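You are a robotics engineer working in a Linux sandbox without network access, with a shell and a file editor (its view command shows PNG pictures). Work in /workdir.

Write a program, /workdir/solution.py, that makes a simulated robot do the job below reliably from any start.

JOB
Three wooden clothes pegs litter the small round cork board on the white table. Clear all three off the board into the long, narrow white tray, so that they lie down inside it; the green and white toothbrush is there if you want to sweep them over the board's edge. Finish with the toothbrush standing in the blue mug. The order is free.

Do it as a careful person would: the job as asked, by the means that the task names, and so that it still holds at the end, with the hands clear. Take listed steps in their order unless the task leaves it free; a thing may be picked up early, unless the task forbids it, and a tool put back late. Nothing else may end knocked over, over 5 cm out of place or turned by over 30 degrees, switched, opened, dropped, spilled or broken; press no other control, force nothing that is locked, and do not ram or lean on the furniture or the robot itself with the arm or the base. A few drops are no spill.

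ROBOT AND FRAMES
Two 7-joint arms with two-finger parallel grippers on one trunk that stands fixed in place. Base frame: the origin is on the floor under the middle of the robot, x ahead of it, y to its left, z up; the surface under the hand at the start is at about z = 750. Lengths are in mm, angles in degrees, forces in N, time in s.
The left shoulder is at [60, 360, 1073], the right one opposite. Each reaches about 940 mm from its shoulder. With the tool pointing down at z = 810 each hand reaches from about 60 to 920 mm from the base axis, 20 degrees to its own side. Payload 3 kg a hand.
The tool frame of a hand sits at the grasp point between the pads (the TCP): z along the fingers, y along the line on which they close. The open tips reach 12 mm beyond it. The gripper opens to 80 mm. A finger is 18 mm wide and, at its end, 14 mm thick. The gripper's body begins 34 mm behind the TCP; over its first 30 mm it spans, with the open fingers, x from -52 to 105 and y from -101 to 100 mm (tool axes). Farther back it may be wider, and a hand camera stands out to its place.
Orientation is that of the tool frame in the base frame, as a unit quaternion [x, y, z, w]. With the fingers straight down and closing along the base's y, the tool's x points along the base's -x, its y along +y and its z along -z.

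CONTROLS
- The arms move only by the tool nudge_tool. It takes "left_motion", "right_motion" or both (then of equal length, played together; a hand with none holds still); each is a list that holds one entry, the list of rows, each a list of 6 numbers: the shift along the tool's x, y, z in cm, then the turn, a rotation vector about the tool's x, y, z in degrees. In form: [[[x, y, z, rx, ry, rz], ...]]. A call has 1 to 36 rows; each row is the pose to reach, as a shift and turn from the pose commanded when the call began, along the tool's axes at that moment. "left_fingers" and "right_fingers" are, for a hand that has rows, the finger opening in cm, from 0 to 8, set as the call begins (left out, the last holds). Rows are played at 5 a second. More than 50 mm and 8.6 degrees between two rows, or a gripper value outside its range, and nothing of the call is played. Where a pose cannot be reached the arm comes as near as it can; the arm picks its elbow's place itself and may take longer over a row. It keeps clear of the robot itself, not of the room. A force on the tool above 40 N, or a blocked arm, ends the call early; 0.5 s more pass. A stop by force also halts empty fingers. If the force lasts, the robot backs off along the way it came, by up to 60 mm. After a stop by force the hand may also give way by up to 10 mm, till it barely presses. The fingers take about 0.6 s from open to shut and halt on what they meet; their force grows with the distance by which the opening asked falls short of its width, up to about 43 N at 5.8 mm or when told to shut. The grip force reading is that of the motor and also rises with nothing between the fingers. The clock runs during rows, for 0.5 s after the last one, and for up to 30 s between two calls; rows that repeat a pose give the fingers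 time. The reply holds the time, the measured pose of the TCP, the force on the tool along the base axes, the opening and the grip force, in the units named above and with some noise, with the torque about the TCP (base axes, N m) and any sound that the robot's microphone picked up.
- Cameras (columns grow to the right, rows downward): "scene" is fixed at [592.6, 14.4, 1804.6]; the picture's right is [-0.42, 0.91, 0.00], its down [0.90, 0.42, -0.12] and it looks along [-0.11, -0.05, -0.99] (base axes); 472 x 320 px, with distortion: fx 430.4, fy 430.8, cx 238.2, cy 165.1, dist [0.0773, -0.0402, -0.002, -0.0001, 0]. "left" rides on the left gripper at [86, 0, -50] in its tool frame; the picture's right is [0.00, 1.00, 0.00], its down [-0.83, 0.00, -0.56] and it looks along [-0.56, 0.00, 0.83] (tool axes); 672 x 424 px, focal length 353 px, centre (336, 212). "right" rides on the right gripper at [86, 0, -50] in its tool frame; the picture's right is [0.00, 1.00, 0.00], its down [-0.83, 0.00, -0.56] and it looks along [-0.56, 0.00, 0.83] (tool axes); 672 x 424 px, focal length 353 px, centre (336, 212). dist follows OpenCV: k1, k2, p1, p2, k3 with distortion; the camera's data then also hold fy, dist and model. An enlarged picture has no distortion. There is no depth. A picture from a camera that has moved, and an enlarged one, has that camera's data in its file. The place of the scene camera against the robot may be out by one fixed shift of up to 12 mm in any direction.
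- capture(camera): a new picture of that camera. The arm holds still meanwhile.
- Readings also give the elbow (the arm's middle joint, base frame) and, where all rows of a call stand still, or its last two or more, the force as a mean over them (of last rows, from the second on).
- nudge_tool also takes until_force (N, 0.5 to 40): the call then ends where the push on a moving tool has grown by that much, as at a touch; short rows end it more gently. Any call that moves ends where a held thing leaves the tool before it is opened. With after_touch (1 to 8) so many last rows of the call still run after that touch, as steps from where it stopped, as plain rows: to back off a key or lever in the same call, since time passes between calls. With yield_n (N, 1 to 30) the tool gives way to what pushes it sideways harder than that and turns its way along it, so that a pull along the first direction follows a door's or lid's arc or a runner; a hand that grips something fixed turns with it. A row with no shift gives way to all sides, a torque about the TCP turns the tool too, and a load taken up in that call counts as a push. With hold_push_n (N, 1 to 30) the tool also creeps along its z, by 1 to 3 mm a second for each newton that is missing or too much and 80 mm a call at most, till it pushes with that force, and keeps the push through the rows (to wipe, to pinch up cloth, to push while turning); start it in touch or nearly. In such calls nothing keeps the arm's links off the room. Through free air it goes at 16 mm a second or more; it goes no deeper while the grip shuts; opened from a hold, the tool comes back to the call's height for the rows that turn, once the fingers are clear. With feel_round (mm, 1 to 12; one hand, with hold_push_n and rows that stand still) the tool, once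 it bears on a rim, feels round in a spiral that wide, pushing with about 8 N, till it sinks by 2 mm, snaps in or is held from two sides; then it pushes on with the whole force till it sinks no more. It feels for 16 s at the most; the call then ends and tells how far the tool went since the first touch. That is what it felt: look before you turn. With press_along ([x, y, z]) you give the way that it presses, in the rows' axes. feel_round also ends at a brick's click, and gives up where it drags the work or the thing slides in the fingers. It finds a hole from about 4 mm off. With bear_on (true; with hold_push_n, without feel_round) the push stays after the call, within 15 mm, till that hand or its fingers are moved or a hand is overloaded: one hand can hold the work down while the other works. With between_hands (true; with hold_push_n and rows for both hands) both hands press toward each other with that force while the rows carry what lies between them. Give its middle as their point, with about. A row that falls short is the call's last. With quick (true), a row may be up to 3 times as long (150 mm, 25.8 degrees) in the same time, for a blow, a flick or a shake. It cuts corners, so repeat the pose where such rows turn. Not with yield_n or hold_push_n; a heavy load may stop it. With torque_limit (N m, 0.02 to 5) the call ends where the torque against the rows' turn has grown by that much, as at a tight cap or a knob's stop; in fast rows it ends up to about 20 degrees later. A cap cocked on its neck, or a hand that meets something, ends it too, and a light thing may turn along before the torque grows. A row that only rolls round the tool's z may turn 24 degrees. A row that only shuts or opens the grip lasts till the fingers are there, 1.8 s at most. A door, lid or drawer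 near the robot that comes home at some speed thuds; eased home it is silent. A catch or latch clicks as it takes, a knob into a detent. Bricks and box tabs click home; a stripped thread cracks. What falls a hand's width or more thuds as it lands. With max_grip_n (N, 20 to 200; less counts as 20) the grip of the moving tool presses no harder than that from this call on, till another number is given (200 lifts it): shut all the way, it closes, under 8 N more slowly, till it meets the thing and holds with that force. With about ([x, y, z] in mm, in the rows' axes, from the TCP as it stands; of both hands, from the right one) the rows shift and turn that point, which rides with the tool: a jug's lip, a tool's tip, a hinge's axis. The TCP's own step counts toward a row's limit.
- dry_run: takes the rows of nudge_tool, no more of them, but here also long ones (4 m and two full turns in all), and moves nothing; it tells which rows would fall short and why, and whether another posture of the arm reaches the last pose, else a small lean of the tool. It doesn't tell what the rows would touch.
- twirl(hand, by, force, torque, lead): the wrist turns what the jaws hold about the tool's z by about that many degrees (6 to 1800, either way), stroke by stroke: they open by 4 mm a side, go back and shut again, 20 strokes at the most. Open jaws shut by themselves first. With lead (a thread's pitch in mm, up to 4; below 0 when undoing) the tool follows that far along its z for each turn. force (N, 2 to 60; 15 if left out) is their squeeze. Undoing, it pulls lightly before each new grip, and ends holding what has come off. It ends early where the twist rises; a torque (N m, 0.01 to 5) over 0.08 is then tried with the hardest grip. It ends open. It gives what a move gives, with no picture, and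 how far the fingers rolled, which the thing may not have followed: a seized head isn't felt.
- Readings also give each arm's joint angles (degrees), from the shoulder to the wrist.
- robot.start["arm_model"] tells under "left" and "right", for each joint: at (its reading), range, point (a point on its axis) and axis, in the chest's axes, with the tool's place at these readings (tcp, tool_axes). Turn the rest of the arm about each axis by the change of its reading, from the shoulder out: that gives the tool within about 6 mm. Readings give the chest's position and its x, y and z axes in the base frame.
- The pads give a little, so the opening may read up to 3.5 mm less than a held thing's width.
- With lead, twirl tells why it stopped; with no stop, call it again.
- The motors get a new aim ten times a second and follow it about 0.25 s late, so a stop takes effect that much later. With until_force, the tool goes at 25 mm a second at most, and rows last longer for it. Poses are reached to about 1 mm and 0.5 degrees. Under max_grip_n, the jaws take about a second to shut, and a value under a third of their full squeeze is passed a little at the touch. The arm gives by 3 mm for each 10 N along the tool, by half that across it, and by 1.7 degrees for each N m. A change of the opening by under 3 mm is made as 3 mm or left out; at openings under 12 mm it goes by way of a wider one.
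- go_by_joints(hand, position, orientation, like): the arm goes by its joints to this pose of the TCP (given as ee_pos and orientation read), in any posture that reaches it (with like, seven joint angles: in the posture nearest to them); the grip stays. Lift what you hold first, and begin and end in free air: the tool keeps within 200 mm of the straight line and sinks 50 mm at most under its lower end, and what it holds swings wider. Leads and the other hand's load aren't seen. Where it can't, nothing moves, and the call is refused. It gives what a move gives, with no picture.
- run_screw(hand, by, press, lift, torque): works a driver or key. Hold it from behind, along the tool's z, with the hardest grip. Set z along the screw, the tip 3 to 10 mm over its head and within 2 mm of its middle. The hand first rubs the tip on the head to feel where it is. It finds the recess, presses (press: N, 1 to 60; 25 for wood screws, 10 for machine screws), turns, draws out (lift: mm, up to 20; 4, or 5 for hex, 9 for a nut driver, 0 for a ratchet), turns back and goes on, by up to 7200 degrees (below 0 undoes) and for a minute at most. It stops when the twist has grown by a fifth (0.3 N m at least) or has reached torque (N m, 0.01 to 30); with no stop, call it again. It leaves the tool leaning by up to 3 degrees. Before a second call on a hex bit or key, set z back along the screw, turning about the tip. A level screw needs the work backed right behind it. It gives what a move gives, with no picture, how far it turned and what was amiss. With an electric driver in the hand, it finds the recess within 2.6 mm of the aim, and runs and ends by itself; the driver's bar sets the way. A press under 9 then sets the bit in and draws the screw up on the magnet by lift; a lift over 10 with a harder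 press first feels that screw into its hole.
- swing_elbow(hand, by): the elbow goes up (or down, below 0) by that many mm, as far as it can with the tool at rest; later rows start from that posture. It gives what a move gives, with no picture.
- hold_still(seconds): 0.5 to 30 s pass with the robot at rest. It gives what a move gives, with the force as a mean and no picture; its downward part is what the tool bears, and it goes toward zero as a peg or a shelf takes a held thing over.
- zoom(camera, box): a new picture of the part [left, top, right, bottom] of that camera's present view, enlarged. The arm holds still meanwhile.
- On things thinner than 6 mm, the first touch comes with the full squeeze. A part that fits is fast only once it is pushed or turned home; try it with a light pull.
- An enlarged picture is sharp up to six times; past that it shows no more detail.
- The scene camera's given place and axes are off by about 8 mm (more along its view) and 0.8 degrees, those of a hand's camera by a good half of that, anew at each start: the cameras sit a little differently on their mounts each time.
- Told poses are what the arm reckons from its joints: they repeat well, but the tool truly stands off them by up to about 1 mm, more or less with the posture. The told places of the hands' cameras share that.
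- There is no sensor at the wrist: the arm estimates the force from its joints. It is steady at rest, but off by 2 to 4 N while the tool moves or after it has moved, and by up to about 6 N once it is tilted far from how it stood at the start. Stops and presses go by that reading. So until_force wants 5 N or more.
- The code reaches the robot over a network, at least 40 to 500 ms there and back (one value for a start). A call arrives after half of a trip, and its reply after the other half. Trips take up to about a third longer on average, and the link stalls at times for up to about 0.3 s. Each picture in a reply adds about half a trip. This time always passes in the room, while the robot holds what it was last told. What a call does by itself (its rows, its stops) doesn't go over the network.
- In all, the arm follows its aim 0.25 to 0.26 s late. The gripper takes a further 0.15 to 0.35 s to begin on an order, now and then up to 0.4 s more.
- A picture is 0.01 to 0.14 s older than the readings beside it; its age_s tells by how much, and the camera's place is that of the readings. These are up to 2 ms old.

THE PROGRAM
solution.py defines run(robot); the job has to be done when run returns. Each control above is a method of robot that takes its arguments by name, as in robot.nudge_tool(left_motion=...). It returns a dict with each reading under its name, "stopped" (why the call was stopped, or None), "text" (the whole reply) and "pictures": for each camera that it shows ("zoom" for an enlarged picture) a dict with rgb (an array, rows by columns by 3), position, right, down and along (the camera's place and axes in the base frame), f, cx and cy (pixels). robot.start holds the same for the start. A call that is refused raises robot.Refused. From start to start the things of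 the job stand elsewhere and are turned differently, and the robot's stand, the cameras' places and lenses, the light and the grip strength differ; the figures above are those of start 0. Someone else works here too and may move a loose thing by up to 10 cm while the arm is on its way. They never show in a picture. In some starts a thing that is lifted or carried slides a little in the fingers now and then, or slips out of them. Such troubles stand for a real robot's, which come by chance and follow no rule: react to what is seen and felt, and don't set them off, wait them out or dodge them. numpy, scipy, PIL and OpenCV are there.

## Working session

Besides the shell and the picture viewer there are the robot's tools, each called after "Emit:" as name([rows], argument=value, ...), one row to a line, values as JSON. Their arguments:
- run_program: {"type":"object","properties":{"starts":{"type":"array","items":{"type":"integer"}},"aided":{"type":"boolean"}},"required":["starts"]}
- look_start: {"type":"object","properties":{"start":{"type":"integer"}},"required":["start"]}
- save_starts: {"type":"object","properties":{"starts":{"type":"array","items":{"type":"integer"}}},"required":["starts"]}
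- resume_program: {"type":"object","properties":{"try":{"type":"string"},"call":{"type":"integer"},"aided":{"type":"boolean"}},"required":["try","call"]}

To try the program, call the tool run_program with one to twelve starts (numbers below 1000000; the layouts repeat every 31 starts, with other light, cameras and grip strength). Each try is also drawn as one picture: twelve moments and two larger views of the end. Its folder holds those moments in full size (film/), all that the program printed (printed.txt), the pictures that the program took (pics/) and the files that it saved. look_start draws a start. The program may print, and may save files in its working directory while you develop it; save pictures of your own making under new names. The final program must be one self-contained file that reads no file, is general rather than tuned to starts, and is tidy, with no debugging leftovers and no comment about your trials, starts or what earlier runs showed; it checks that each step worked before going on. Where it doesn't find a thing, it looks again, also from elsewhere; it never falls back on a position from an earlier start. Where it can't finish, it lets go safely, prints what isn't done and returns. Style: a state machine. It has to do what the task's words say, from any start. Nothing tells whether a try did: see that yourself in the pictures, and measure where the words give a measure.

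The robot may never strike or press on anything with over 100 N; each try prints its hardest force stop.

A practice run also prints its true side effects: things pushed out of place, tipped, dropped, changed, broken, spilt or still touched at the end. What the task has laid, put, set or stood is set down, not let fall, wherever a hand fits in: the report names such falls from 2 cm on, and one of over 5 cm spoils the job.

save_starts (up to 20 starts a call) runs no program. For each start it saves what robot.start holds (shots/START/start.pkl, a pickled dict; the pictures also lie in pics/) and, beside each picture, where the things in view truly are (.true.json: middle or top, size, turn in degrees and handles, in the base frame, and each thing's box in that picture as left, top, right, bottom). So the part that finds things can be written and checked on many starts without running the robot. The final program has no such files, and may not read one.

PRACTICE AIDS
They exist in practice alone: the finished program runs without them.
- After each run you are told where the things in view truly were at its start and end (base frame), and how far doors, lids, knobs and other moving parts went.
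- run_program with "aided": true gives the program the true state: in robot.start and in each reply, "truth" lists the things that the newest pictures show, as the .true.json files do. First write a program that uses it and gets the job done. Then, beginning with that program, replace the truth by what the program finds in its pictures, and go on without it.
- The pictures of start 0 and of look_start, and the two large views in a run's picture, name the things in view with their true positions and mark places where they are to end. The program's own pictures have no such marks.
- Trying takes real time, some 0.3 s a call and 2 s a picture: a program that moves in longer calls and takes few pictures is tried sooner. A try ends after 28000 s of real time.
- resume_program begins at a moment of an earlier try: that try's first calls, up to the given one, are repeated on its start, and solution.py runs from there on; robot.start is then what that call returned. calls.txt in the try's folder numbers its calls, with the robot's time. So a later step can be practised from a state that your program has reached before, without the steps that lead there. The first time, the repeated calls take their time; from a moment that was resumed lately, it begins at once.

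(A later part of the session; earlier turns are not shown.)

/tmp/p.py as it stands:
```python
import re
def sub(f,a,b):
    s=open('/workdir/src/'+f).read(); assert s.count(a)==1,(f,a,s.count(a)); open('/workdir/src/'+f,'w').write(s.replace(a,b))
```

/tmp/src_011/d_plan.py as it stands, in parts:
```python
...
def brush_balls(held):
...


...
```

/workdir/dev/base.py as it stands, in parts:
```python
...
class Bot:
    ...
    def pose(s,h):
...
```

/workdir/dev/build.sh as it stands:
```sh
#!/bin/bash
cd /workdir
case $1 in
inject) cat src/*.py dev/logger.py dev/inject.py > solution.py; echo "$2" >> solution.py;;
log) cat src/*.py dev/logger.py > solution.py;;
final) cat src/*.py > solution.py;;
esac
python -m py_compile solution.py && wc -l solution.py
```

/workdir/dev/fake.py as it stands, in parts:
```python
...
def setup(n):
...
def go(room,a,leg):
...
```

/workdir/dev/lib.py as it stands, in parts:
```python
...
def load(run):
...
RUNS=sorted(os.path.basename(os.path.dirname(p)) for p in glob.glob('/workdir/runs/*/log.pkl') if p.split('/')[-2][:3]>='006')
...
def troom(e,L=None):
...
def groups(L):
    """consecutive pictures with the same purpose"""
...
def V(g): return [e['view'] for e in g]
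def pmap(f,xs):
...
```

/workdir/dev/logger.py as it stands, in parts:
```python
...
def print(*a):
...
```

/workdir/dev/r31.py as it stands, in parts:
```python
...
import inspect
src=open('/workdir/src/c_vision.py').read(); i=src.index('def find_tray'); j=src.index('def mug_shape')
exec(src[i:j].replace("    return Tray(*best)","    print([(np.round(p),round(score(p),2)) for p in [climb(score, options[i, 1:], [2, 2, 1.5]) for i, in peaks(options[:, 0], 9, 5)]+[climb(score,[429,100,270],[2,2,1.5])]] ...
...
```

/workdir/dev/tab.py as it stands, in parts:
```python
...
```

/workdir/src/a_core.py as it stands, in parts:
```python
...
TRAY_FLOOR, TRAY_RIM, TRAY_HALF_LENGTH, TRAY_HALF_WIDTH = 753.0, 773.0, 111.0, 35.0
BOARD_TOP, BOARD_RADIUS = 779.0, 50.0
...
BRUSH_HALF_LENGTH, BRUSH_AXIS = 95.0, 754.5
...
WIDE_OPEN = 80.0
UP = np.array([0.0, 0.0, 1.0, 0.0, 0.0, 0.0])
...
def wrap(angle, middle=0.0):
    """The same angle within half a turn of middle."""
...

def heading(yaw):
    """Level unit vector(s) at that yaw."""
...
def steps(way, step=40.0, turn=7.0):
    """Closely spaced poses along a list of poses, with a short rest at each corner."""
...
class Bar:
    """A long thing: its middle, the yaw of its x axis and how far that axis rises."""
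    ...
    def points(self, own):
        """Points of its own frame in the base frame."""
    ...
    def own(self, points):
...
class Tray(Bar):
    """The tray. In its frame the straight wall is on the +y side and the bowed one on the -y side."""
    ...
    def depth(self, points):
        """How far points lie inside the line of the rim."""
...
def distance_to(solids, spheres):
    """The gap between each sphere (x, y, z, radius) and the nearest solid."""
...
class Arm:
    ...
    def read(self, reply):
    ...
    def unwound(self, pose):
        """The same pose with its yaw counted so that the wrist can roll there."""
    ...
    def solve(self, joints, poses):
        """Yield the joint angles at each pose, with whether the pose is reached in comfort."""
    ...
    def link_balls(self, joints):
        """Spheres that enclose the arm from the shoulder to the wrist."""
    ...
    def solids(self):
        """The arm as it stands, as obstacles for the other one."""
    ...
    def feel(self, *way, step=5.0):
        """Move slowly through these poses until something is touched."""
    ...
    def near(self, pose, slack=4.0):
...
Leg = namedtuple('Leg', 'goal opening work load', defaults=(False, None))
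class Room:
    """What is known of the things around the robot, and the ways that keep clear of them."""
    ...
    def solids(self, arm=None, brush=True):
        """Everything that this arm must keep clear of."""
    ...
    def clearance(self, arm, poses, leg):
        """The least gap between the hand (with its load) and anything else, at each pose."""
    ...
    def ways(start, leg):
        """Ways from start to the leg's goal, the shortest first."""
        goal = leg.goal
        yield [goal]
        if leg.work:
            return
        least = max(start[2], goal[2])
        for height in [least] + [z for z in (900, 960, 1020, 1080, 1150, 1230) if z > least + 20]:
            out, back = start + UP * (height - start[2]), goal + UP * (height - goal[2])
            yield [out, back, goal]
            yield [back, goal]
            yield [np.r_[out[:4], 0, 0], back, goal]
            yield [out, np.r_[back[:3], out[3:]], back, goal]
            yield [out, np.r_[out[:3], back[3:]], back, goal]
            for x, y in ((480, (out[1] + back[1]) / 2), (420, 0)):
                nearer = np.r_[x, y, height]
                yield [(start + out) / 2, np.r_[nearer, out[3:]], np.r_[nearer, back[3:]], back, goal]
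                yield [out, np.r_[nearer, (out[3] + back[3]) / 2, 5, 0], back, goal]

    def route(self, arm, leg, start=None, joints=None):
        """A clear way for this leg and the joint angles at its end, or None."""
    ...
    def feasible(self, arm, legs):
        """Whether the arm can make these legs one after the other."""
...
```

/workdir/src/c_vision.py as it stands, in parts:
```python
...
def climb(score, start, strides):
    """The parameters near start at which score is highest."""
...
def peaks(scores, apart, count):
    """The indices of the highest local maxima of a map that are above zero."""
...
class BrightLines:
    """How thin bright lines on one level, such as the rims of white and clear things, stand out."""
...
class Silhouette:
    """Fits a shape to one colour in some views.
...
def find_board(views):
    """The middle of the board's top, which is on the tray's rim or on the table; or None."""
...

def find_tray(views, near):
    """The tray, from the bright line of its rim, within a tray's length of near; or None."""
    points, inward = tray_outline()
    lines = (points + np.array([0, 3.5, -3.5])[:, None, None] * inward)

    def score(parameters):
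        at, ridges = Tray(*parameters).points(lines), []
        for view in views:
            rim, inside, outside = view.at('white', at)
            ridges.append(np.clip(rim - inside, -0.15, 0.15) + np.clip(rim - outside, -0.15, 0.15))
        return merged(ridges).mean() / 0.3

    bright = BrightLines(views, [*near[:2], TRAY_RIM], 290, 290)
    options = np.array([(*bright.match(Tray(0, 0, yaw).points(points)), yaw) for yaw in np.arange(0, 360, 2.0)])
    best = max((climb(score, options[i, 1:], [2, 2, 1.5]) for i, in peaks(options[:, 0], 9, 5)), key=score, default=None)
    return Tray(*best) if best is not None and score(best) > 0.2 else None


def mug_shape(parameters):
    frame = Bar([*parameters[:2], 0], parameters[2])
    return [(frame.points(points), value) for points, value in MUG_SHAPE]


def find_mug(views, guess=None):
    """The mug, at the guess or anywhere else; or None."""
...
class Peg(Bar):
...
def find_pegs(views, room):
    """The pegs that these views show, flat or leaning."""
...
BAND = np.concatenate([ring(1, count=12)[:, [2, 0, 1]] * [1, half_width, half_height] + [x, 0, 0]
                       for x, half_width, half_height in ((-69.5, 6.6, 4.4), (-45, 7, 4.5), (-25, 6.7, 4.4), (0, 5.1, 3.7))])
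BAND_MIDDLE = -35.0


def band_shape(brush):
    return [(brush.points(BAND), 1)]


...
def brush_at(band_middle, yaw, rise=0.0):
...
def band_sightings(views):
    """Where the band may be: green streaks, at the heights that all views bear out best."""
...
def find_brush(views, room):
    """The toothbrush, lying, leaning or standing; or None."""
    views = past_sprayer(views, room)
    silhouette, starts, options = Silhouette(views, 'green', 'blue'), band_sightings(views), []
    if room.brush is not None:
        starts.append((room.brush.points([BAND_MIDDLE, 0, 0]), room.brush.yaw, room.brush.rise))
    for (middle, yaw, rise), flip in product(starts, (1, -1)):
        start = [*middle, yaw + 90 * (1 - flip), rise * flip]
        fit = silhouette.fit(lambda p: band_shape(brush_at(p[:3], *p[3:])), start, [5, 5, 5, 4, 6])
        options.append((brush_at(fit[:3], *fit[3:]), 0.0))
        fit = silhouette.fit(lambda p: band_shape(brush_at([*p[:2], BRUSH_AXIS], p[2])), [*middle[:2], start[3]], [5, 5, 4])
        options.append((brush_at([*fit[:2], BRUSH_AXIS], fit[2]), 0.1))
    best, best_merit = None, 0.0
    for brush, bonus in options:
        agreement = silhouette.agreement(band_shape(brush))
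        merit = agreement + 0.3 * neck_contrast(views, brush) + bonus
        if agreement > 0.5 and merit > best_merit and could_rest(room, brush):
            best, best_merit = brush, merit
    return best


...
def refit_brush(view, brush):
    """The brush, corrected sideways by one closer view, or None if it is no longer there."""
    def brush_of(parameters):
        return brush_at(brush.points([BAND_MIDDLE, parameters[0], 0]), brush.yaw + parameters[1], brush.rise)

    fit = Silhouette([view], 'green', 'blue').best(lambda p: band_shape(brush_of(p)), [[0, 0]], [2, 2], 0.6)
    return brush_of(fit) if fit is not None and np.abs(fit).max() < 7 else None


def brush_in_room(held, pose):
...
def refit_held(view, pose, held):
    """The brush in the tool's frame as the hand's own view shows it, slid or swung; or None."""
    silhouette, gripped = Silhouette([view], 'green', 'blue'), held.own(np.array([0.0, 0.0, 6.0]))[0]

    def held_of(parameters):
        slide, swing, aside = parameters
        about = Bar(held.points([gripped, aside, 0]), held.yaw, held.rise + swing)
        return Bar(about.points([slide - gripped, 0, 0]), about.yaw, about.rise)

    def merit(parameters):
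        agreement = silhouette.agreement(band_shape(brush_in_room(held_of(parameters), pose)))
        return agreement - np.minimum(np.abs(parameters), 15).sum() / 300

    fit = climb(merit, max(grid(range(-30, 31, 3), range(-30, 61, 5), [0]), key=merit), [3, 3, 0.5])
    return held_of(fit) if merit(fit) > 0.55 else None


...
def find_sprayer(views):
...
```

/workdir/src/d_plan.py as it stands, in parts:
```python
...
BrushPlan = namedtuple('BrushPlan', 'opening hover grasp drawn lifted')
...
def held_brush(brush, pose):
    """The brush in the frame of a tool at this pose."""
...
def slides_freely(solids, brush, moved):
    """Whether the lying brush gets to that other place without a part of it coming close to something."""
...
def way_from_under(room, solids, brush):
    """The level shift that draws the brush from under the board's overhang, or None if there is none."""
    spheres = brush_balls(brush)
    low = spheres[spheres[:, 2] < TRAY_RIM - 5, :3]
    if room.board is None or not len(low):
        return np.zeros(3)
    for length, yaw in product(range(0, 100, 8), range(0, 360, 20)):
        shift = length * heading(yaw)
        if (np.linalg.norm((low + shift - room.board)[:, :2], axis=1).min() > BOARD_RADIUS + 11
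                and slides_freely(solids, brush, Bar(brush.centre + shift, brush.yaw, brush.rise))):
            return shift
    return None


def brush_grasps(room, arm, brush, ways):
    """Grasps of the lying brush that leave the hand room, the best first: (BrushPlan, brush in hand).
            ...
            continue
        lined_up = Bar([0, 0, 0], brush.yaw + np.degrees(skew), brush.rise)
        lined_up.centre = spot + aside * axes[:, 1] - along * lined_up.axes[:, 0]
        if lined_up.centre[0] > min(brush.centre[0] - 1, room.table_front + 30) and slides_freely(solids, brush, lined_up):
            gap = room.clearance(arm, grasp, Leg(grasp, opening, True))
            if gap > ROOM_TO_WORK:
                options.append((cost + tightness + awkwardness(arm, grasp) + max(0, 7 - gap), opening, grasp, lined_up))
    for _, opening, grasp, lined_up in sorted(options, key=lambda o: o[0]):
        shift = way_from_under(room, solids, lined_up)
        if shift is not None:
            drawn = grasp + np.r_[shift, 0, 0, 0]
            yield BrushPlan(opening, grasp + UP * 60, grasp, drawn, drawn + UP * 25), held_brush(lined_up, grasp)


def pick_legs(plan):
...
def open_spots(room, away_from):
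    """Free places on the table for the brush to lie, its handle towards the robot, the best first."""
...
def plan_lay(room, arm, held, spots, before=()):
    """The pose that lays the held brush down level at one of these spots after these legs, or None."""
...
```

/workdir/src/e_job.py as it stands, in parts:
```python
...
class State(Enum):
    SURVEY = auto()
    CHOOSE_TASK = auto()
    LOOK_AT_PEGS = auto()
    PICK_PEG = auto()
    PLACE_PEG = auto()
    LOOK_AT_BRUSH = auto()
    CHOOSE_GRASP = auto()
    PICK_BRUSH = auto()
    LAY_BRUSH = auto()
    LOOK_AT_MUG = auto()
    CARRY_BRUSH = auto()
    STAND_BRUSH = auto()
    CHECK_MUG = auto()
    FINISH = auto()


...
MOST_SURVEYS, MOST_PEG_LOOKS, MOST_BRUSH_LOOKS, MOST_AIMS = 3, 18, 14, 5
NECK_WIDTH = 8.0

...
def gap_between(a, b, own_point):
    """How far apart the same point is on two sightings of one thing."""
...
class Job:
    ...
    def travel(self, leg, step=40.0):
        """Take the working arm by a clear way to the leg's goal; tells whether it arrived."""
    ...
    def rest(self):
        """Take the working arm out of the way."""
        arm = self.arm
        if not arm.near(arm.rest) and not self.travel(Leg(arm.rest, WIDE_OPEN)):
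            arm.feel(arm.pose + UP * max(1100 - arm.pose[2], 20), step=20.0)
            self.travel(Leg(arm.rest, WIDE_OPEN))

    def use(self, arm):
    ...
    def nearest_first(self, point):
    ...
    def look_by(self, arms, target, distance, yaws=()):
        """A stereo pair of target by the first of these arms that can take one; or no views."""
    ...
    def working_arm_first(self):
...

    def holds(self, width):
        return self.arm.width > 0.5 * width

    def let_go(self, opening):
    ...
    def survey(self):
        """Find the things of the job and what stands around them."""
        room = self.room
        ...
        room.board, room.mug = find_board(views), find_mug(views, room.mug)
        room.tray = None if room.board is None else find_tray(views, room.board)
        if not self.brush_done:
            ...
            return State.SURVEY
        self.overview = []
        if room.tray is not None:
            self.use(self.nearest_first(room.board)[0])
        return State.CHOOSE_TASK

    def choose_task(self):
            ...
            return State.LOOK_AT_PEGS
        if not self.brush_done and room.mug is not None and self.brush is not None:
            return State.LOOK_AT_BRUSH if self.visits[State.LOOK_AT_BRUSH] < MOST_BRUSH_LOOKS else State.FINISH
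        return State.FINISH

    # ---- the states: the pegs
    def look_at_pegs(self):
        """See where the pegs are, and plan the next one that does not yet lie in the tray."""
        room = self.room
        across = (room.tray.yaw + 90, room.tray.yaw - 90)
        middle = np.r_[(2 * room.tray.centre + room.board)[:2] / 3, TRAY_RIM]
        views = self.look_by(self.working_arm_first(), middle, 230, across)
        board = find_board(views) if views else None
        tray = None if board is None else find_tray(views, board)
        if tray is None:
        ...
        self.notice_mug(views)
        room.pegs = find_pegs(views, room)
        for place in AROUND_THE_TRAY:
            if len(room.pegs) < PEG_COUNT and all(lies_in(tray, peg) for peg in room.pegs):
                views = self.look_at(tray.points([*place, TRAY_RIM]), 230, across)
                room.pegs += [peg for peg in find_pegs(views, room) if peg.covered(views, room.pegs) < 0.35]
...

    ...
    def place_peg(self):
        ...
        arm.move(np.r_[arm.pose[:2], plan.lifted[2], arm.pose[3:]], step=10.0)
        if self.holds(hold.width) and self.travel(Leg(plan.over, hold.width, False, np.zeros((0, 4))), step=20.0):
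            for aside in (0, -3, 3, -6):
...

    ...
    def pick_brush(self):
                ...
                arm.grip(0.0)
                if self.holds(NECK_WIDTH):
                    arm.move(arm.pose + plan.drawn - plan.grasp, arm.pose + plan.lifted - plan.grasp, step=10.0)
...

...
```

View /workdir/view/m.png

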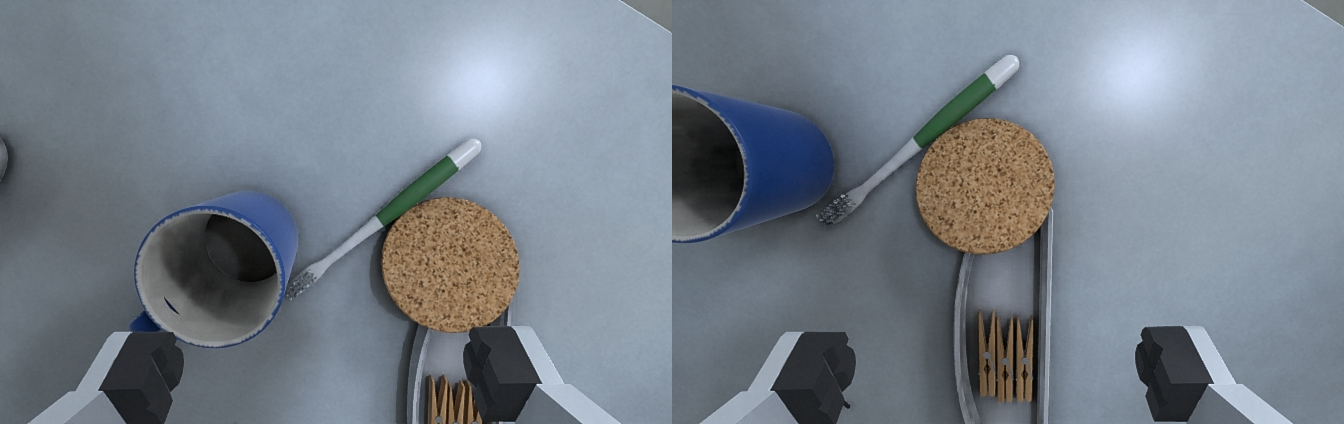

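```bash
cd /workdir/dev && cat > r35.py <<'E'
from fake import *
arms,room=setup(4)
L=load('012_start35'); e=L[-1]
r=troom(e,L); room.tray,room.board,room.mug=r.tray,r.board,r.mug; room.pegs=[]; room.brush=None
brush=Bar([521,-119,754.5],-23)
print(room.table_front, room.bystanders)
way_from_under=lambda *k: np.zeros(3)
a=arms[1]
spots=open_spots(room,brush); print([(s.centre,s.yaw) for s in spots])
stances = [(20, 0, 0), (-12, 0, 0), *product([40], (0, -25, 25), [0]), *product([0], (0, -25, 25, -50, 50), (0, -20, 20))]
ways = [(along, pitch, twist + flip, aside, abs(along + 10) / 25 + abs(pitch) / 12 + abs(twist) / 6 + abs(aside) / 5)
            for along, (pitch, twist, aside), flip in product((-10, 20, -40, 45, -65, -82, 72), stances, (0, 180))]
for k,(plan,held) in enumerate(brush_grasps(room,a,brush,ways)):
    if k<10: print(plan.grasp,brush.own(plan.grasp[:3]),room.feasible(a,pick_legs(plan)),plan_lay(room,a,held,spots,pick_legs(plan)))
E
python r35.py
```

```text
299.0 [Solid(x=645.0, y=-420.0, yaw=-20, half_x=30, half_y=4, radius=33, bottom=0, top=1028, low=False), Solid(x=650.0, y=-549.0, yaw=0, half_x=0, half_y=0, radius=70, bottom=0, top=903, low=False), Solid(x=990.0, y=347.0, yaw=0, half_x=146, half_y=141, radius=10, bottom=0, top=1145, low=False), Solid(x=835.0, y=348.0, yaw=0, half_x=20, half_y=65, radius=18, bottom=890, top=1040, low=False), Solid(x=600, y=-1183.0, yaw=0, half_x=2000, half_y=500, radius=0, bottom=0, top=3000, low=False)]
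[(array([439. , 160. , 754.5]), 0.0), (array([409. , 160. , 754.5]), 0.0), (array([469. , 160. , 754.5]), 0.0), (array([409. , 120. , 754.5]), 0.0), (array([396.3,  80. , 754.5]), 30.0), (array([456.3, 120. , 754.5]), 30.0), (array([426.3, 120. , 754.5]), 30.0), (array([439. , 200. , 754.5]), 0.0)]
```

```bash
cd /workdir/dev && python - <<'E'
exec(open('/tmp/p.py').read())
sub('d_plan.py','''    """The level shift that draws the brush from under the board's overhang, or None if there is none."""
    spheres = brush_balls(brush)
    low = spheres[spheres[:, 2] < TRAY_RIM - 5, :3]
    if room.board is None or not len(low):
        return np.zeros(3)
    for length, yaw in product(range(0, 100, 8), range(0, 360, 20)):
        shift = length * heading(yaw)
        if (np.linalg.norm((low + shift - room.board)[:, :2], axis=1).min() > BOARD_RADIUS + 11
                and slides_freely(solids, brush, Bar(brush.centre + shift, brush.yaw, brush.rise))):
            return shift
    return None
''','''    """The level shift that draws the brush from under the board's overhang, as far as there is room."""
    spheres = brush_balls(brush)
    low = spheres[spheres[:, 2] < TRAY_RIM - 5, :3]
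    if room.board is not None and len(low):
        for spare, length, yaw in product((11, 4), range(0, 100, 8), range(0, 360, 20)):
            shift = length * heading(yaw)
            if (np.linalg.norm((low + shift - room.board)[:, :2], axis=1).min() > BOARD_RADIUS + spare
                    and slides_freely(solids, brush, Bar(brush.centre + shift, brush.yaw, brush.rise))):
                return shift
    return np.zeros(3)
''')
sub('d_plan.py','''        shift = way_from_under(room, solids, lined_up)
        if shift is not None:
            drawn = grasp + np.r_[shift, 0, 0, 0]
            yield BrushPlan(opening, grasp + UP * 60, grasp, drawn, drawn + UP * 25), held_brush(lined_up, grasp)
''','''        drawn = grasp + np.r_[way_from_under(room, solids, lined_up), 0, 0, 0]
        yield BrushPlan(opening, grasp + UP * 60, grasp, drawn, drawn + UP * 25), held_brush(lined_up, grasp)
''')
E
time python r35.py | tail -10
```

```text
[445.5 -87.  763.  157.    0.    0. ] [-82.   -0.    8.5] True [357. 160. 763. 180.  -0.   0.]
[445.5 -87.  763.  -23.    0.    0. ] [-82.   -0.    8.5] True [357. 160. 763.   0.   0.   0.]
[445.1 -86.8 764.6 157.  -12.    0. ] [-82.5  -0.   10.1] True [356.5 160.  764.6 180.  -12.    0. ]
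[445.5 -87.  763.  157.    0.    0. ] [-82.   -0.    8.5] True [357. 160. 763. 180.  -0.   0.]
[446.  -87.1 764.6 -23.  -12.    0. ] [-81.5   0.   10.1] False None
[446.1 -87.2 765.3 157.   20.    0. ] [-81.3   0.   10.8] True [357.7 160.  765.3 180.   20.    0. ]
[445.5 -87.  763.  -23.    0.    0. ] [-82.   -0.    8.5] True [357. 160. 763.   0.   0.   0.]
[445.1 -86.8 764.6 157.  -12.    0. ] [-82.5  -0.   10.1] True [356.5 160.  764.6 180.  -12.    0. ]
[446.  -87.1 764.6 -23.  -12.    0. ] [-81.5   0.   10.1] False None
[446.1 -87.2 765.3 157.   20.    0. ] [-81.3   0.   10.8] True [357.7 160.  765.3 180.   20.    0. ]
real	0m4.293s
user	0m4.104s
sys	0m0.164s
```

```bash
cd /workdir/dev && python - <<'E'
exec(open('/tmp/p.py').read())
# --- band on its side
sub('c_vision.py','''BAND_MIDDLE = -35.0


def band_shape(brush):
    return [(brush.points(BAND), 1)]
''','''BAND_ON_EDGE = BAND[:, [0, 2, 1]] + [0, 0, 2.5]
BAND_MIDDLE = -35.0


class BandSilhouette(Silhouette):
    """Fits the band, flat or on its edge; the shape that it takes is the brush."""

    def __init__(self, views):
        super().__init__(views, 'green', 'blue')

    @staticmethod
    def either_way(measure, brush):
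        return max(measure([(brush.points(BAND), 1)]), 0.9 * measure([(brush.points(BAND_ON_EDGE), 1)]))

    def score(self, brush):
        return self.either_way(super().score, brush)

    def agreement(self, brush):
        return self.either_way(super().agreement, brush)
''')
sub('c_vision.py',"Silhouette(views, 'green', 'blue'), band_sightings(views), []","BandSilhouette(views), band_sightings(views), []")
sub('c_vision.py',"lambda p: band_shape(brush_at(p[:3], *p[3:]))","lambda p: brush_at(p[:3], *p[3:])")
sub('c_vision.py',"lambda p: band_shape(brush_at([*p[:2], BRUSH_AXIS], p[2]))","lambda p: brush_at([*p[:2], BRUSH_AXIS], p[2])")
sub('c_vision.py',"silhouette.agreement(band_shape(brush))","silhouette.agreement(brush)")
sub('c_vision.py',"Silhouette([view], 'green', 'blue').best(lambda p: band_shape(brush_of(p)), [[0, 0]]","BandSilhouette([view]).best(brush_of, [[0, 0]]")
sub('c_vision.py',"Silhouette([view], 'green', 'blue'), held.own","BandSilhouette([view]), held.own")
sub('c_vision.py',"silhouette.agreement(band_shape(brush_in_room(held_of(parameters), pose)))","silhouette.agreement(brush_in_room(held_of(parameters), pose))")
# --- holds
s=open('/workdir/src/e_job.py').read()
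s=s.replace('self.holds(NECK_WIDTH)','self.holds()').replace('self.holds(hold.width)','self.holds()')
s=s.replace('''    def holds(self, width):
        return self.arm.width > 0.5 * width
''','''    def holds(self):
        return self.arm.gripping and self.arm.width > THINNEST_HOLD
''').replace('NECK_WIDTH = 8.0','THINNEST_HOLD = 1.5').replace('if self.arm.gripping and self.holds():','if self.holds():')
open('/workdir/src/e_job.py','w').write(s)
# --- ways
sub('a_core.py','''        least = max(start[2], goal[2])
        for height in [least] + [z for z in (900, 960, 1020, 1080, 1150, 1230) if z > least + 20]:
''','''        top = max(start[2], goal[2])
        higher = [z for z in (900, 960, 1020, 1080, 1150, 1230) if z > top + 20]
        lower = [z for z in (1080, 1000, start[2]) if start[2] <= z < top - 20]
        for height in (top, *higher, *lower):
''')
# --- tray guess
sub('c_vision.py','''def find_tray(views, near):
    """The tray, from the bright line of its rim, within a tray's length of near; or None."""''','''def find_tray(views, board, guess=None):
    """The tray, from the bright line of its rim, at the guess or anywhere near the board; or None."""''')
sub('c_vision.py',"BrightLines(views, [*near[:2], TRAY_RIM], 290, 290)","BrightLines(views, [*board[:2], TRAY_RIM], 290, 290)")
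sub('c_vision.py','''    best = max((climb(score, options[i, 1:], [2, 2, 1.5]) for i, in peaks(options[:, 0], 9, 5)), key=score, default=None)
    return Tray(*best) if best is not None and score(best) > 0.2 else None
''','''    starts = [options[i, 1:] for i, in peaks(options[:, 0], 9, 8)]
    if guess is not None:
        starts.append([*guess.centre[:2], guess.yaw])
    best = max((climb(score, start, [2, 2, 1.5]) for start in starts), key=score, default=None)
    return Tray(*best) if best is not None and score(best) > 0.2 else None
''')
sub('e_job.py',"find_tray(views, room.board)","find_tray(views, room.board, room.tray)")
sub('e_job.py',"find_tray(views, board)","find_tray(views, board, room.tray)")
sub('e_job.py','''        self.overview = []
        if room.tray is not None:
            self.use(self.nearest_first(room.board)[0])
''','''        self.overview = []
''')
sub('e_job.py',"views = self.look_by(self.working_arm_first(), middle, 230, across)","views = self.look_by(self.nearest_first(room.board), middle, 230, across)")
sub('e_job.py','''        room.pegs = find_pegs(views, room)
        for place''','''        room.pegs = find_pegs(views, room)
        if self.brush_waits() and tray.depth(brush_balls(self.brush)[:, :3]).max() > 0:
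            return State.LOOK_AT_BRUSH
        for place''')
sub('e_job.py','''        if not self.brush_done and room.mug is not None and self.brush is not None:
            return State.LOOK_AT_BRUSH if self.visits[State.LOOK_AT_BRUSH] < MOST_BRUSH_LOOKS else State.FINISH
        return State.FINISH
''','''        return State.LOOK_AT_BRUSH if self.brush_waits() else State.FINISH
''')
sub('e_job.py','''    def holds(self):
''','''    def brush_waits(self):
        """Whether the brush is still to be done, and there is hope for it."""
        found = self.brush is not None and self.room.mug is not None
        return found and not self.brush_done and self.visits[State.LOOK_AT_BRUSH] < MOST_BRUSH_LOOKS

    def holds(self):
''')
sub('e_job.py','''        """See where the pegs are, and plan the next one that does not yet lie in the tray."""''','''        """See where the pegs are, and plan the next one that does not yet lie in the tray.

        A brush that lies over the tray is taken away first."""''')
E
grep -n "band_shape" ../src/*.py; python r31.py | head -3
cat > t_rest.py <<'E'
from fake import *
def f(n):
    arms,room=setup(n); rng=np.random.default_rng(n); out=[]; tot=0
    for a in arms:
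        j0=a.joints.copy()
        for k in range(12):
            a.pose=a.rest.copy(); a.joints=j0; ok=0
            for t in range(40):
                p=a.unwound(np.array([rng.uniform(350,800),rng.uniform(-450,300)*(1 if a.side=='right' else -1),rng.uniform(800,1000),rng.uniform(-180,180),rng.choice([0,5,25,28,40,-12]),0]))
                leg=Leg(p,80)
                if room.feasible(a,[leg]):
                    go(room,a,leg); ok+=1; tot+=1
                    if room.route(a,Leg(a.rest,80)) is None: out.append((a.side,np.round(p),np.round(np.degrees(a.joints)))); break
                    if ok>=3: break
        a.pose=a.rest.copy(); a.joints=j0
    return n,tot,out
for r in pmap(f,[0,1,2,3,5,7]): print(r[:2]); [print('  ',o) for o in r[2]]
E
time python t_rest.py
```

```text
[631.3 184.6 930.1 175.4   4.9  -0.3] [  15.9   68.2   60.2   55.7  -59.3   77.9 -111.9] [ 481.   341.6 1179.3   -0.2   -0.1   -0.1]
[ 46.5 141. ] 50.70011015469093
26 53.2 0 [] [] -62.7
(0, 72)
   ('right', array([ 353., -313.,  884.,  -44.,   40.,    0.]), array([ 59.,  -7., -64., 155.,  21.,  62.,  25.]))
(1, 72)
(2, 71)
   ('right', array([398., 203., 882., 101.,  40.,   0.]), array([ 63.,  55.,   4.,  61., -25.,  98., -30.]))
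   ('right', array([477.,  69., 894., -68.,  25.,   0.]), array([ 66.,  23., -25., 119.,  53.,  43.,  71.]))
(3, 70)
   ('right', array([704.,  51., 906.,   9., -12.,   0.]), array([ 61.,  51., -37.,  80.,  31.,  48.,   9.]))
   ('right', array([468., 248., 810.,  19.,   0.,   0.]), array([ 74.,  55., -24.,  78.,  25.,  52.,  25.]))
(5, 72)
(7, 72)
real	0m42.221s
user	1m14.235s
sys	0m0.438s
```

```bash
cd /workdir/dev && cat > t_rest2.py <<'E'
from fake import *
for n,p,j in ((0,[353,-313,884,-44,40,0],[59,-7,-64,155,21,62,25]),(2,[398,203,882,101,40,0],[63,55,4,61,-25,98,-30]),(2,[477,69,894,-68,25,0],[66,23,-25,119,53,43,71]),(3,[704,51,906,9,-12,0],[61,51,-37,80,31,48,9]),(3,[468,248,810,19,0,0],[74,55,-24,78,25,52,25])):
    arms,room=setup(n); a=arms[1]; a.pose=np.array(p,float); a.joints=np.radians(j); back=a.pose
    leg=Leg(a.rest,80); print(n,p,room.clearance(a,np.array([back,a.rest]),leg), distance_to(room.solids(a),a.link_balls(a.joints)[4:]).min())
    o=[]
    for w in list(room.ways(back,leg)):
        P=steps([back,*w],25.); c=room.clearance(a,P,leg); S=list(a.solve(a.joints,P)); bad=[i for i,s in enumerate(S) if not s[1]]
        links=np.array([a.link_balls(q)[4:] for q,_ in S])
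        o.append((int(c.min()),bad[:1],bad and np.degrees(S[bad[0]][0]).round().astype(int).tolist(),int(distance_to(room.solids(a),links).min())))
    for x in o[:3]+o[-4:]: print('   ',x)
print(np.degrees(a.limits))
E
python t_rest2.py
```

```text
0 [353, -313, 884, -44, 40, 0] [115.8 141. ] 53.07831112680401
    (84, [], [], -32)
    (115, [], [], -48)
    (84, [], [], -32)
    (-5, [24], [69, -14, -69, 152, -24, 35, 20], -47)
    (28, [], [], -29)
    (52, [44], [68, -14, -69, 152, -23, 35, 20], -47)
    (52, [31], [64, -10, -63, 152, -16, 34, 14], -36)
2 [398, 203, 882, 101, 40, 0] [ 68.7 140. ] 13.354677162912353
    (-16, [], [], 0)
    (-85, [8], [67, 45, -1, 47, -23, 120, -39], -43)
    (-16, [], [], 0)
    (-53, [], [], 3)
    (-53, [], [], 2)
    (-53, [], [], 6)
    (-53, [], [], 6)
2 [477, 69, 894, -68, 25, 0] [106.4 140. ] 129.3382384001375
    (47, [], [], -35)
    (61, [], [], -46)
    (47, [], [], -35)
    (-44, [], [], -8)
    (-44, [], [], -15)
    (-44, [], [], -14)
    (-45, [], [], -20)
3 [704, 51, 906, 9, -12, 0] [ 47.4 141. ] 55.04832317900828
    (-23, [], [], -64)
    (72, [], [], -61)
    (-23, [], [], -64)
    (-10, [13], [105, 4, -76, 150, -1, 18, 21], -56)
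    (-15, [], [], -42)
    (47, [], [], -61)
    (47, [], [], -47)
3 [468, 248, 810, 19, 0, 0] [ 39. 141.] 5.866223885624095
    (37, [], [], -55)
    (-85, [14], [67, 46, -28, 37, 20, 101, 32], -59)
    (37, [], [], -55)
    (29, [35], [64, -10, -63, 152, -16, 34, 14], -36)
    (30, [31], [64, -10, -64, 152, -16, 34, 15], -36)
    (31, [36], [64, -10, -64, 152, -16, 34, 15], -36)
    (30, [32], [65, -10, -64, 152, -17, 34, 15], -37)
[[-164.  164.]
 [ -99.   99.]
 [-164.  164.]
 [   6.  174.]
 [-164.  164.]
 [ -33.  179.]
 [-209.  119.]]
```

```bash
cd /workdir/dev && python - <<'E'
exec(open('/tmp/p.py').read())
sub('e_job.py','''        """Take the working arm out of the way."""
        arm = self.arm
        if not arm.near(arm.rest) and not self.travel(Leg(arm.rest, WIDE_OPEN)):
            arm.feel(arm.pose + UP * max(1100 - arm.pose[2], 20), step=20.0)
            self.travel(Leg(arm.rest, WIDE_OPEN))
''','''        """Take the working arm out of the way; if it does not get there, first raise its hand and elbow."""
        arm = self.arm
        for _ in range(3):
            if arm.near(arm.rest) or self.travel(Leg(arm.rest, WIDE_OPEN)):
                break
            arm.feel(arm.pose + UP * 40, step=10.0)
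            arm.read(self.robot.swing_elbow(hand=arm.side, by=100))
''')
E
cat > t_elb.py <<'E'
from lib import *
for run in RUNS:
    if run[:3]<'011': continue
    L=pickle.load(open(f'/workdir/runs/{run}/log.pkl','rb'))
    E={h:np.array([e['state'][h+'_elbow'] for e in L]) for h in('left','right')}
    print(run,'L ymax',E['left'][:,1].max(),'zmin',E['left'][:,2].min(),'R ymin',E['right'][:,1].min(),'zmin',E['right'][:,2].min(), 'end',E['left'][-1],E['right'][-1])
E
python t_elb.py
cat > t_tray2.py <<'E'
from lib import *
import lib
src=open('/workdir/src/c_vision.py').read(); i=src.index('def find_tray'); j=src.index('def mug_shape')
exec(src[i:j].replace("    return Tray(*best)","    return [(p,score(p)) for p in [climb(score, s, [2, 2, 1.5]) for s in starts]]\n    return Tray(*best)"))
def f(run):
    L=load(run); out=run; G=[g for g in groups(L) if g[0]['tag'] in('start','LOOK_AT_PEGS') and len(g)>1]; prev=None
    for g in G[:2]+G[5:9]:
        b=find_board(V(g))
        if b is None: out+=' | nb'; continue
        R=sorted(find_tray(V(g),b,prev),key=lambda r:-r[1]); prev=Tray(*R[0][0])
        ph=[s for p,s in R if np.linalg.norm(p[:2]-R[0][0][:2])>8 or abs(wrap(p[2]-R[0][0][2]))>8]
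        out+=f' | {R[0][1]:.2f} ({max(ph,default=0):.2f})'
        for e in g: e.pop('view')
    return out
print('\n'.join(pmap(f,[r for r in RUNS if r[:3]>='010'])))
E
time python t_tray2.py
```

```text
011_start20 L ymax 368.8 zmin 1226.8 R ymin -378.1 zmin 1199.1 end [  -3.1  364.  1393.9] [ 240.9 -342.9 1344.9]
011_start21 L ymax 370.9 zmin 1286.0 R ymin -397.1 zmin 1265.1 end [  -2.   351.1 1393.9] [ 274.9 -237.  1286. ]
011_start22 L ymax 425.0 zmin 1244.0 R ymin -387.1 zmin 1353.8 end [ 199.1  305.  1363.2] [   0.1 -380.  1393.2]
011_start23 L ymax 422.1 zmin 1285.0 R ymin -411.1 zmin 1353.9 end [ 164.1  317.9 1380. ] [   4.1 -395.9 1393. ]
011_start24 L ymax 361.0 zmin 1232.9 R ymin -382.9 zmin 1385.1 end [ 273.   223.  1280.1] [  -1.  -373.9 1393.8]
011_start25 L ymax 373.1 zmin 1279.9 R ymin -390.0 zmin 1271.0 end [   1.2  360.9 1394. ] [ 165.  -334.1 1381. ]
011_start27 L ymax 374.9 zmin 1286.9 R ymin -404.0 zmin 1262.0 end [  -0.1  364.1 1393.9] [ 172.9 -348.8 1379. ]
011_start29 L ymax 368.9 zmin 1199.0 R ymin -394.9 zmin 1384.0 end [ 221.1  247.  1333.9] [   1.1 -382.8 1393.1]
011_start32 L ymax 407.0 zmin 1217.0 R ymin -487.9 zmin 1279.0 end [   2.  398. 1392.] [ 135.1 -331.1 1390. ]
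011_start34 L ymax 369.9 zmin 1207.0 R ymin -427.9 zmin 1244.9 end [  -1.9  357.9 1394. ] [ 281.  -226.2 1273.1]
011_start43 L ymax 394.0 zmin 1314.9 R ymin -371.0 zmin 1306.2 end [   4.1  393.9 1392.9] [ 148.9 -348.  1387. ]
011_start61 L ymax 378.9 zmin 1381.1 R ymin -374.0 zmin 1202.0 end [  -0.1  371.  1394. ] [ 154.1 -188.2 1333.9]
012_start31 L ymax 385.1 zmin 1222.0 R ymin -416.1 zmin 1126.9 end [   3.   384.  1394.1] [ 282.9 -211.9 1261.2]
012_start33 L ymax 414.1 zmin 1358.8 R ymin -443.1 zmin 1214.1 end [   4.9  413.  1391. ] [ 300.  -245.1 1262. ]
012_start35 L ymax 388.1 zmin 1375.1 R ymin -400.1 zmin 1218.0 end [   0.   380.9 1393. ] [ 199.  -151.  1281.9]
012_start36 L ymax 430.2 zmin 1190.0 R ymin -378.1 zmin 1173.0 end [ 281.1  171.  1222.1] [   3.  -367.1 1395. ]
012_start38 L ymax 378.1 zmin 1193.1 R ymin -374.9 zmin 1179.3 end [   4.1  378.1 1394. ] [ 271.  -348.9 1322. ]
012_start40 L ymax 372.0 zmin 1207.0 R ymin -370.8 zmin 1190.1 end [   0.   370.1 1393.8] [ 163.  -344.9 1383.1]
012_start44 L ymax 391.7 zmin 1254.0 R ymin -382.9 zmin 1163.0 end [  -0.2  346.  1394. ] [ 299.9 -295.  1285. ]
012_start61 L ymax 379.2 zmin 1381.1 R ymin -374.2 zmin 1179.9 end [   0.   370.9 1394. ] [ 251.9 -326.9 1335.1]
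010_start1 | 0.56 (0.24) | 0.64 (0.29) | 0.62 (0.19)
010_start11 | 0.50 (0.21) | 0.61 (0.27)
010_start12 | 0.51 (0.24) | 0.68 (0.29)
010_start14 | 0.36 (0.14) | 0.57 (0.28)
010_start3 | 0.46 (0.22) | 0.67 (0.29)
010_start7 | 0.43 (0.19) | 0.60 (0.27)
010_start8 | 0.24 (0.18) | 0.68 (0.29) | 0.64 (0.28)
010_start9 | 0.59 (0.20) | 0.64 (0.26) | 0.66 (0.29)
011_start20 | 0.45 (0.25) | 0.67 (0.25)
011_start21 | 0.36 (0.18) | 0.68 (0.31)
011_start22 | 0.32 (0.31) | 0.61 (0.25) | 0.68 (0.27)
011_start23 | 0.58 (0.26) | 0.65 (0.29)
011_start24 | 0.45 (0.26) | 0.67 (0.30)
011_start25 | 0.38 (0.21) | 0.67 (0.27)
011_start27 | 0.42 (0.19) | 0.67 (0.13)
011_start29 | 0.36 (0.21) | 0.68 (0.26)
011_start32 | 0.50 (0.26) | 0.62 (0.27)
011_start34 | 0.59 (0.27) | 0.68 (0.29)
011_start43 | 0.58 (0.26) | 0.68 (0.30)
011_start61 | 0.36 (0.18) | 0.63 (0.27) | 0.64 (0.28)
012_start31 | 0.36 (0.14) | 0.59 (0.29) | 0.55 (0.17) | 0.57 (0.27) | 0.58 (0.23) | 0.61 (0.29)
012_start33 | 0.60 (0.23) | 0.65 (0.25) | 0.61 (0.21) | 0.45 (0.31) | 0.34 (0.26) | 0.41 (0.15)
012_start35 | 0.44 (0.18) | 0.66 (0.28) | 0.60 (0.29) | 0.59 (0.32) | 0.78 (0.36)
012_start36 | 0.45 (0.20) | 0.67 (0.30) | 0.64 (0.31) | 0.59 (0.31) | 0.65 (0.26) | 0.65 (0.25)
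012_start38 | 0.55 (0.24) | 0.64 (0.29) | 0.67 (0.29) | 0.66 (0.21) | 0.66 (0.27) | 0.64 (0.28)
012_start40 | 0.47 (0.23) | 0.65 (0.26) | 0.65 (0.32) | 0.61 (0.28) | 0.67 (0.31) | 0.71 (0.32)
012_start44 | 0.49 (0.21) | 0.65 (0.27) | 0.65 (0.18) | 0.66 (0.29) | 0.58 (0.25) | 0.62 (0.16)
012_start61 | 0.37 (0.18) | 0.59 (0.28) | 0.59 (0.25) | 0.48 (0.20) | 0.49 (0.29) | 0.64 (0.27)
real	0m35.316s
user	1m5.944s
sys	0m2.720s
```

```bash
cd /workdir/dev && python - <<'E'
exec(open('/tmp/p.py').read())
sub('c_vision.py','''def find_tray(views, board, guess=None):
    """The tray, from the bright line of its rim, at the guess or anywhere near the board; or None."""''','''def find_tray(views, board, guess, least):
    """The tray, at the guess or anywhere near the board, if its rim stands out at least that much; or None."""''')
sub('c_vision.py',"score(best) > 0.2 else None","score(best) > least else None")
sub('e_job.py',"find_tray(views, room.board, room.tray)","find_tray(views, room.board, room.tray, 0.2)")
sub('e_job.py',"find_tray(views, board, room.tray)","find_tray(views, board, room.tray, 0.3)")
E
cat t_br.py t_held.py t_hov.py | head -60
```

```text
from lib import *
import warnings; warnings.simplefilter('ignore')
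def tb(T):
    t=named(T,'old toothbrush')
    if not t: return None
    t=t[0]; c=np.array(t['centre'],float); h=np.array(t['handles'][0],float)
    if c[2]<762: return Bar([*c[:2],BRUSH_AXIS],t['yaw'] if abs(wrap(bearing(c-h)-t['yaw']))<10 else bearing(c-h))
    d=c-h; return Bar(c,bearing(d),np.degrees(np.arctan2(d[2],np.hypot(*d[:2]))))
def f(run):
    L=load(run); G=groups(L); v=V(G[0]); r=troom(G[0][-1],L); b=named(r.T,'spray bottle')[0]['centre']; DBG.clear()
    j=find_jug(v); out=f"{run} jug {j and np.round([j[0].x-b[0],j[0].y-b[1]])} {DBG[-1]:.4f} (left views only {find_jug(v[1:5:3]) and ''}{DBG[-1]:.4f})"; by=find_sprayer(v); E=[]
    for g in G:
        tag=g[0]['tag']; r=troom(g[-1],L); r.bystanders+=by; r.brush=None; T=tb(g[-1]['truth']) or tb(r.T)
        if tag in('start','PICK_BRUSH','LOOK_FOR_BRUSH') and len(g)>1:
            br=find_brush(V(g),r); e=br and np.round([*T.own(br.centre),wrap(br.yaw-T.yaw),br.rise-T.rise],1)
            if br and T.rise==0 and tag!='start' and np.abs(e).max()<3: E.append(e)
            elif not(br and tag=='start' and np.abs(e).max()<6): out+=f"\n    {tag} {g[0]['n']} {e} rise {T.rise:.0f} {br and stands_in(r.mug,br)}"
        elif tag in('PICK_BRUSH','STAND_BRUSH') and g[0]['state'][g[0]['cam']+'_width']<9:
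            e=g[0]; held=Bar([16.2,0,21.3],0,28) if abs(e['pose'][4]-18)>2 else Bar([20,0,17],0,18); held=Bar(held.centre,180,-held.rise)
            h=refit_held(e['view'],e['pose'],held); o=lambda p:(np.array(p)-e['pose'][:3])@tool_axes(e['pose']); t=named(e['truth'],'old toothbrush')
            out+=f"\n    held {h and np.round([*held.own(h.centre)[[0,2]],h.rise-held.rise],1)} handle err {h and t and np.round(h.own(o(t[0]['handles'][0]))+[38,0,0],1)}"
    return out+f"\n    lying {len(E)} worst {np.abs(E).max(0) if E else ''}"
print('\n'.join(pmap(f,sys.argv[1:] or RUNS)))
from lib import *
import warnings; warnings.simplefilter('ignore')
def f(run):
    L=load(run); out=run; held=None
    for e in L:
        if e['tag'] in('PICK_BRUSH','STAND_BRUSH') and e['state'][e['cam']+'_width']<9:
            if e['tag']=='PICK_BRUSH':
                pitch=round(e['pose'][4]); g=e['pose']-UP*16; br=Bar([0,0,0],g[3]); spot=placed(pinch_point(pitch)[None],g)[0]; spot[2]=BRUSH_AXIS; br.centre=spot-25*br.axes[:,0]; held=held_brush(br,g)
            out+=f"\n  {e['tag'][:5]} z{e['pose'][2]:.0f} p{e['pose'][4]:.0f}"
            if e['tag']=='STAND_BRUSH' and e['pose'][2]<900: out+=f" dips {dips_into_mug(e['view'],brush_in_room(held,e['pose']))}"; continue
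            for sl,sw in((0,0),(6,0),(-6,0),(0,-8),(0,-25),(8,-12),(0,10)):
                about=Bar(held.points([20,0,0]),held.yaw,held.rise+sw); w=Bar(about.points([sl-20,0,0]),about.yaw,about.rise); t=time.time()
                h=refit_held(e['view'],e['pose'],w)
                out+=f" | {h and held.own(h.points([-95,0,0]))[[0,2]].round().astype(int)+[95,0]} {DBG[-1]:.2f}"
            out+=f' {time.time()-t:.1f}s'
    return out
print('\n'.join(pmap(f,sys.argv[1:] or RUNS)))
from lib import *
def f(run):
    L=load(run); out=[]; st=[]
    G=groups(L)
    for k,g in enumerate(G):
        if g[0]['tag']!='PICK_PEG': continue
        r=troom(g[0],L); e=g[0]; p=min(r.pegs,key=lambda p:np.linalg.norm((p.centre-e['pose'][:3])[:2])); p=Peg(0,p.centre,p.yaw)
        q=p.slid(V(g),784); s=p.slid(V(G[k-1]),784); R=tool_axes(e['pose'])
        out.append([*((q.centre-p.centre)@R)[:2],*((s.centre-p.centre)@R)[:2]])
    return np.mean(out,0)
A=np.array(pmap(f,RUNS)); print(A.T); print(A.mean(0),A.std(0))
```

```bash
cd /workdir/dev && cat > t_band.py <<'E'
from lib import *
import lib,re,warnings; warnings.simplefilter('ignore')
NEW=lib.BAND_ON_EDGE.copy()
def both(fn):
    o=[]
    for b in (lib.BAND,NEW): lib.BAND_ON_EDGE=b; o.append(fn())
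    return o
def f(run):
    L=load(run); out=[]; n=0; tr=open(f'/workdir/runs/{run}/trace.txt').read().split('\n')
    r=Room([]); S=[e for e in L if e['tag'] in('start','SURVEY')][:8]; v=V(S); r.sprayers=find_sprayer(v) or []; r.bystanders=list(r.sprayers); r.board=find_board(v); r.tray=find_tray(v,r.board,None,0.2); r.mug=find_mug(v)
    a,b=both(lambda:find_brush(v,r)); D=lambda a,b: (a is None)!=(b is None) or a is not None and gap_between(a,b,[-95,0,0])+gap_between(a,b,[95,0,0])>5
    I=lambda b: b and np.round([*b.centre,b.yaw,b.rise]).astype(int).tolist()
    if D(a,b): out.append(f'survey {I(a)} {I(b)}')
    br=None; cnt=0
    for i,e in enumerate(L):
        if e['tag']=='LOOK_AT_BRUSH' and L[i-1]['tag']=='LOOK_AT_BRUSH' and L[i+1:] and L[i+1]['tag']=='PICK_BRUSH' and cnt<9:
            cnt+=1; a,b=both(lambda:find_brush(V(L[i-1:i+1]),r)); n+=1
            if D(a,b): out.append(f"find {e['n']} {I(a)} {I(b)}")
            br=b
            if br:
                a,b=both(lambda:refit_brush(L[i+1]['view'],br)); n+=1
                if D(a,b): out.append(f"refit {e['n']} {I(br)} {I(a)} {I(b)}")
        if e['tag'] in('LOOK_AT_MUG','CARRY_BRUSH') and 3<e['state'][e['cam']+'_width']<15:
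            a,b=both(lambda:refit_held(e['view'],e['pose'],Bar([16.2,0,21.3],180,-28))); n+=1
            if D(a,b): out.append(f"held {e['n']} {I(a)} {I(b)}")
        if i>3: L[i-3].pop('view',None)
    return f'{run} {n} '+''.join('\n    '+o for o in out)
print('\n'.join(pmap(f,[r for r in RUNS if r[:3]>='011'])))
E
time python t_band.py
```

```text
011_start20 4 
011_start21 4 
    survey [410, -174, 754, 110, 0] [411, -176, 754, 108, 0]
011_start22 6 
011_start23 4 
011_start24 4 
011_start25 6 
011_start27 4 
011_start29 4 
011_start32 10 
011_start34 4 
011_start43 6 
011_start61 8 
012_start31 16 
012_start33 18 
012_start35 12 
012_start36 18 
    refit 357 [735, 72, 754, -66, 0] None [735, 71, 754, -66, 0]
    refit 368 [735, 73, 754, -66, 0] None [734, 72, 754, -66, 0]
    refit 379 [735, 73, 754, -66, 0] None [734, 73, 754, -66, 0]
    refit 390 [735, 73, 754, -67, 0] None [734, 73, 754, -66, 0]
    refit 401 [735, 74, 754, -66, 0] None [734, 73, 754, -66, 0]
012_start38 12 
012_start40 15 
    survey [375, -210, 754, 171, 0] [376, -209, 754, 172, 0]
012_start44 14 
012_start61 14 
real	0m48.256s
user	1m28.890s
sys	0m2.025s
```

```bash
cd /workdir && dev/build.sh inject "SALT=1; PEG_DROP=0.2"
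```

```text
1851 solution.py
```

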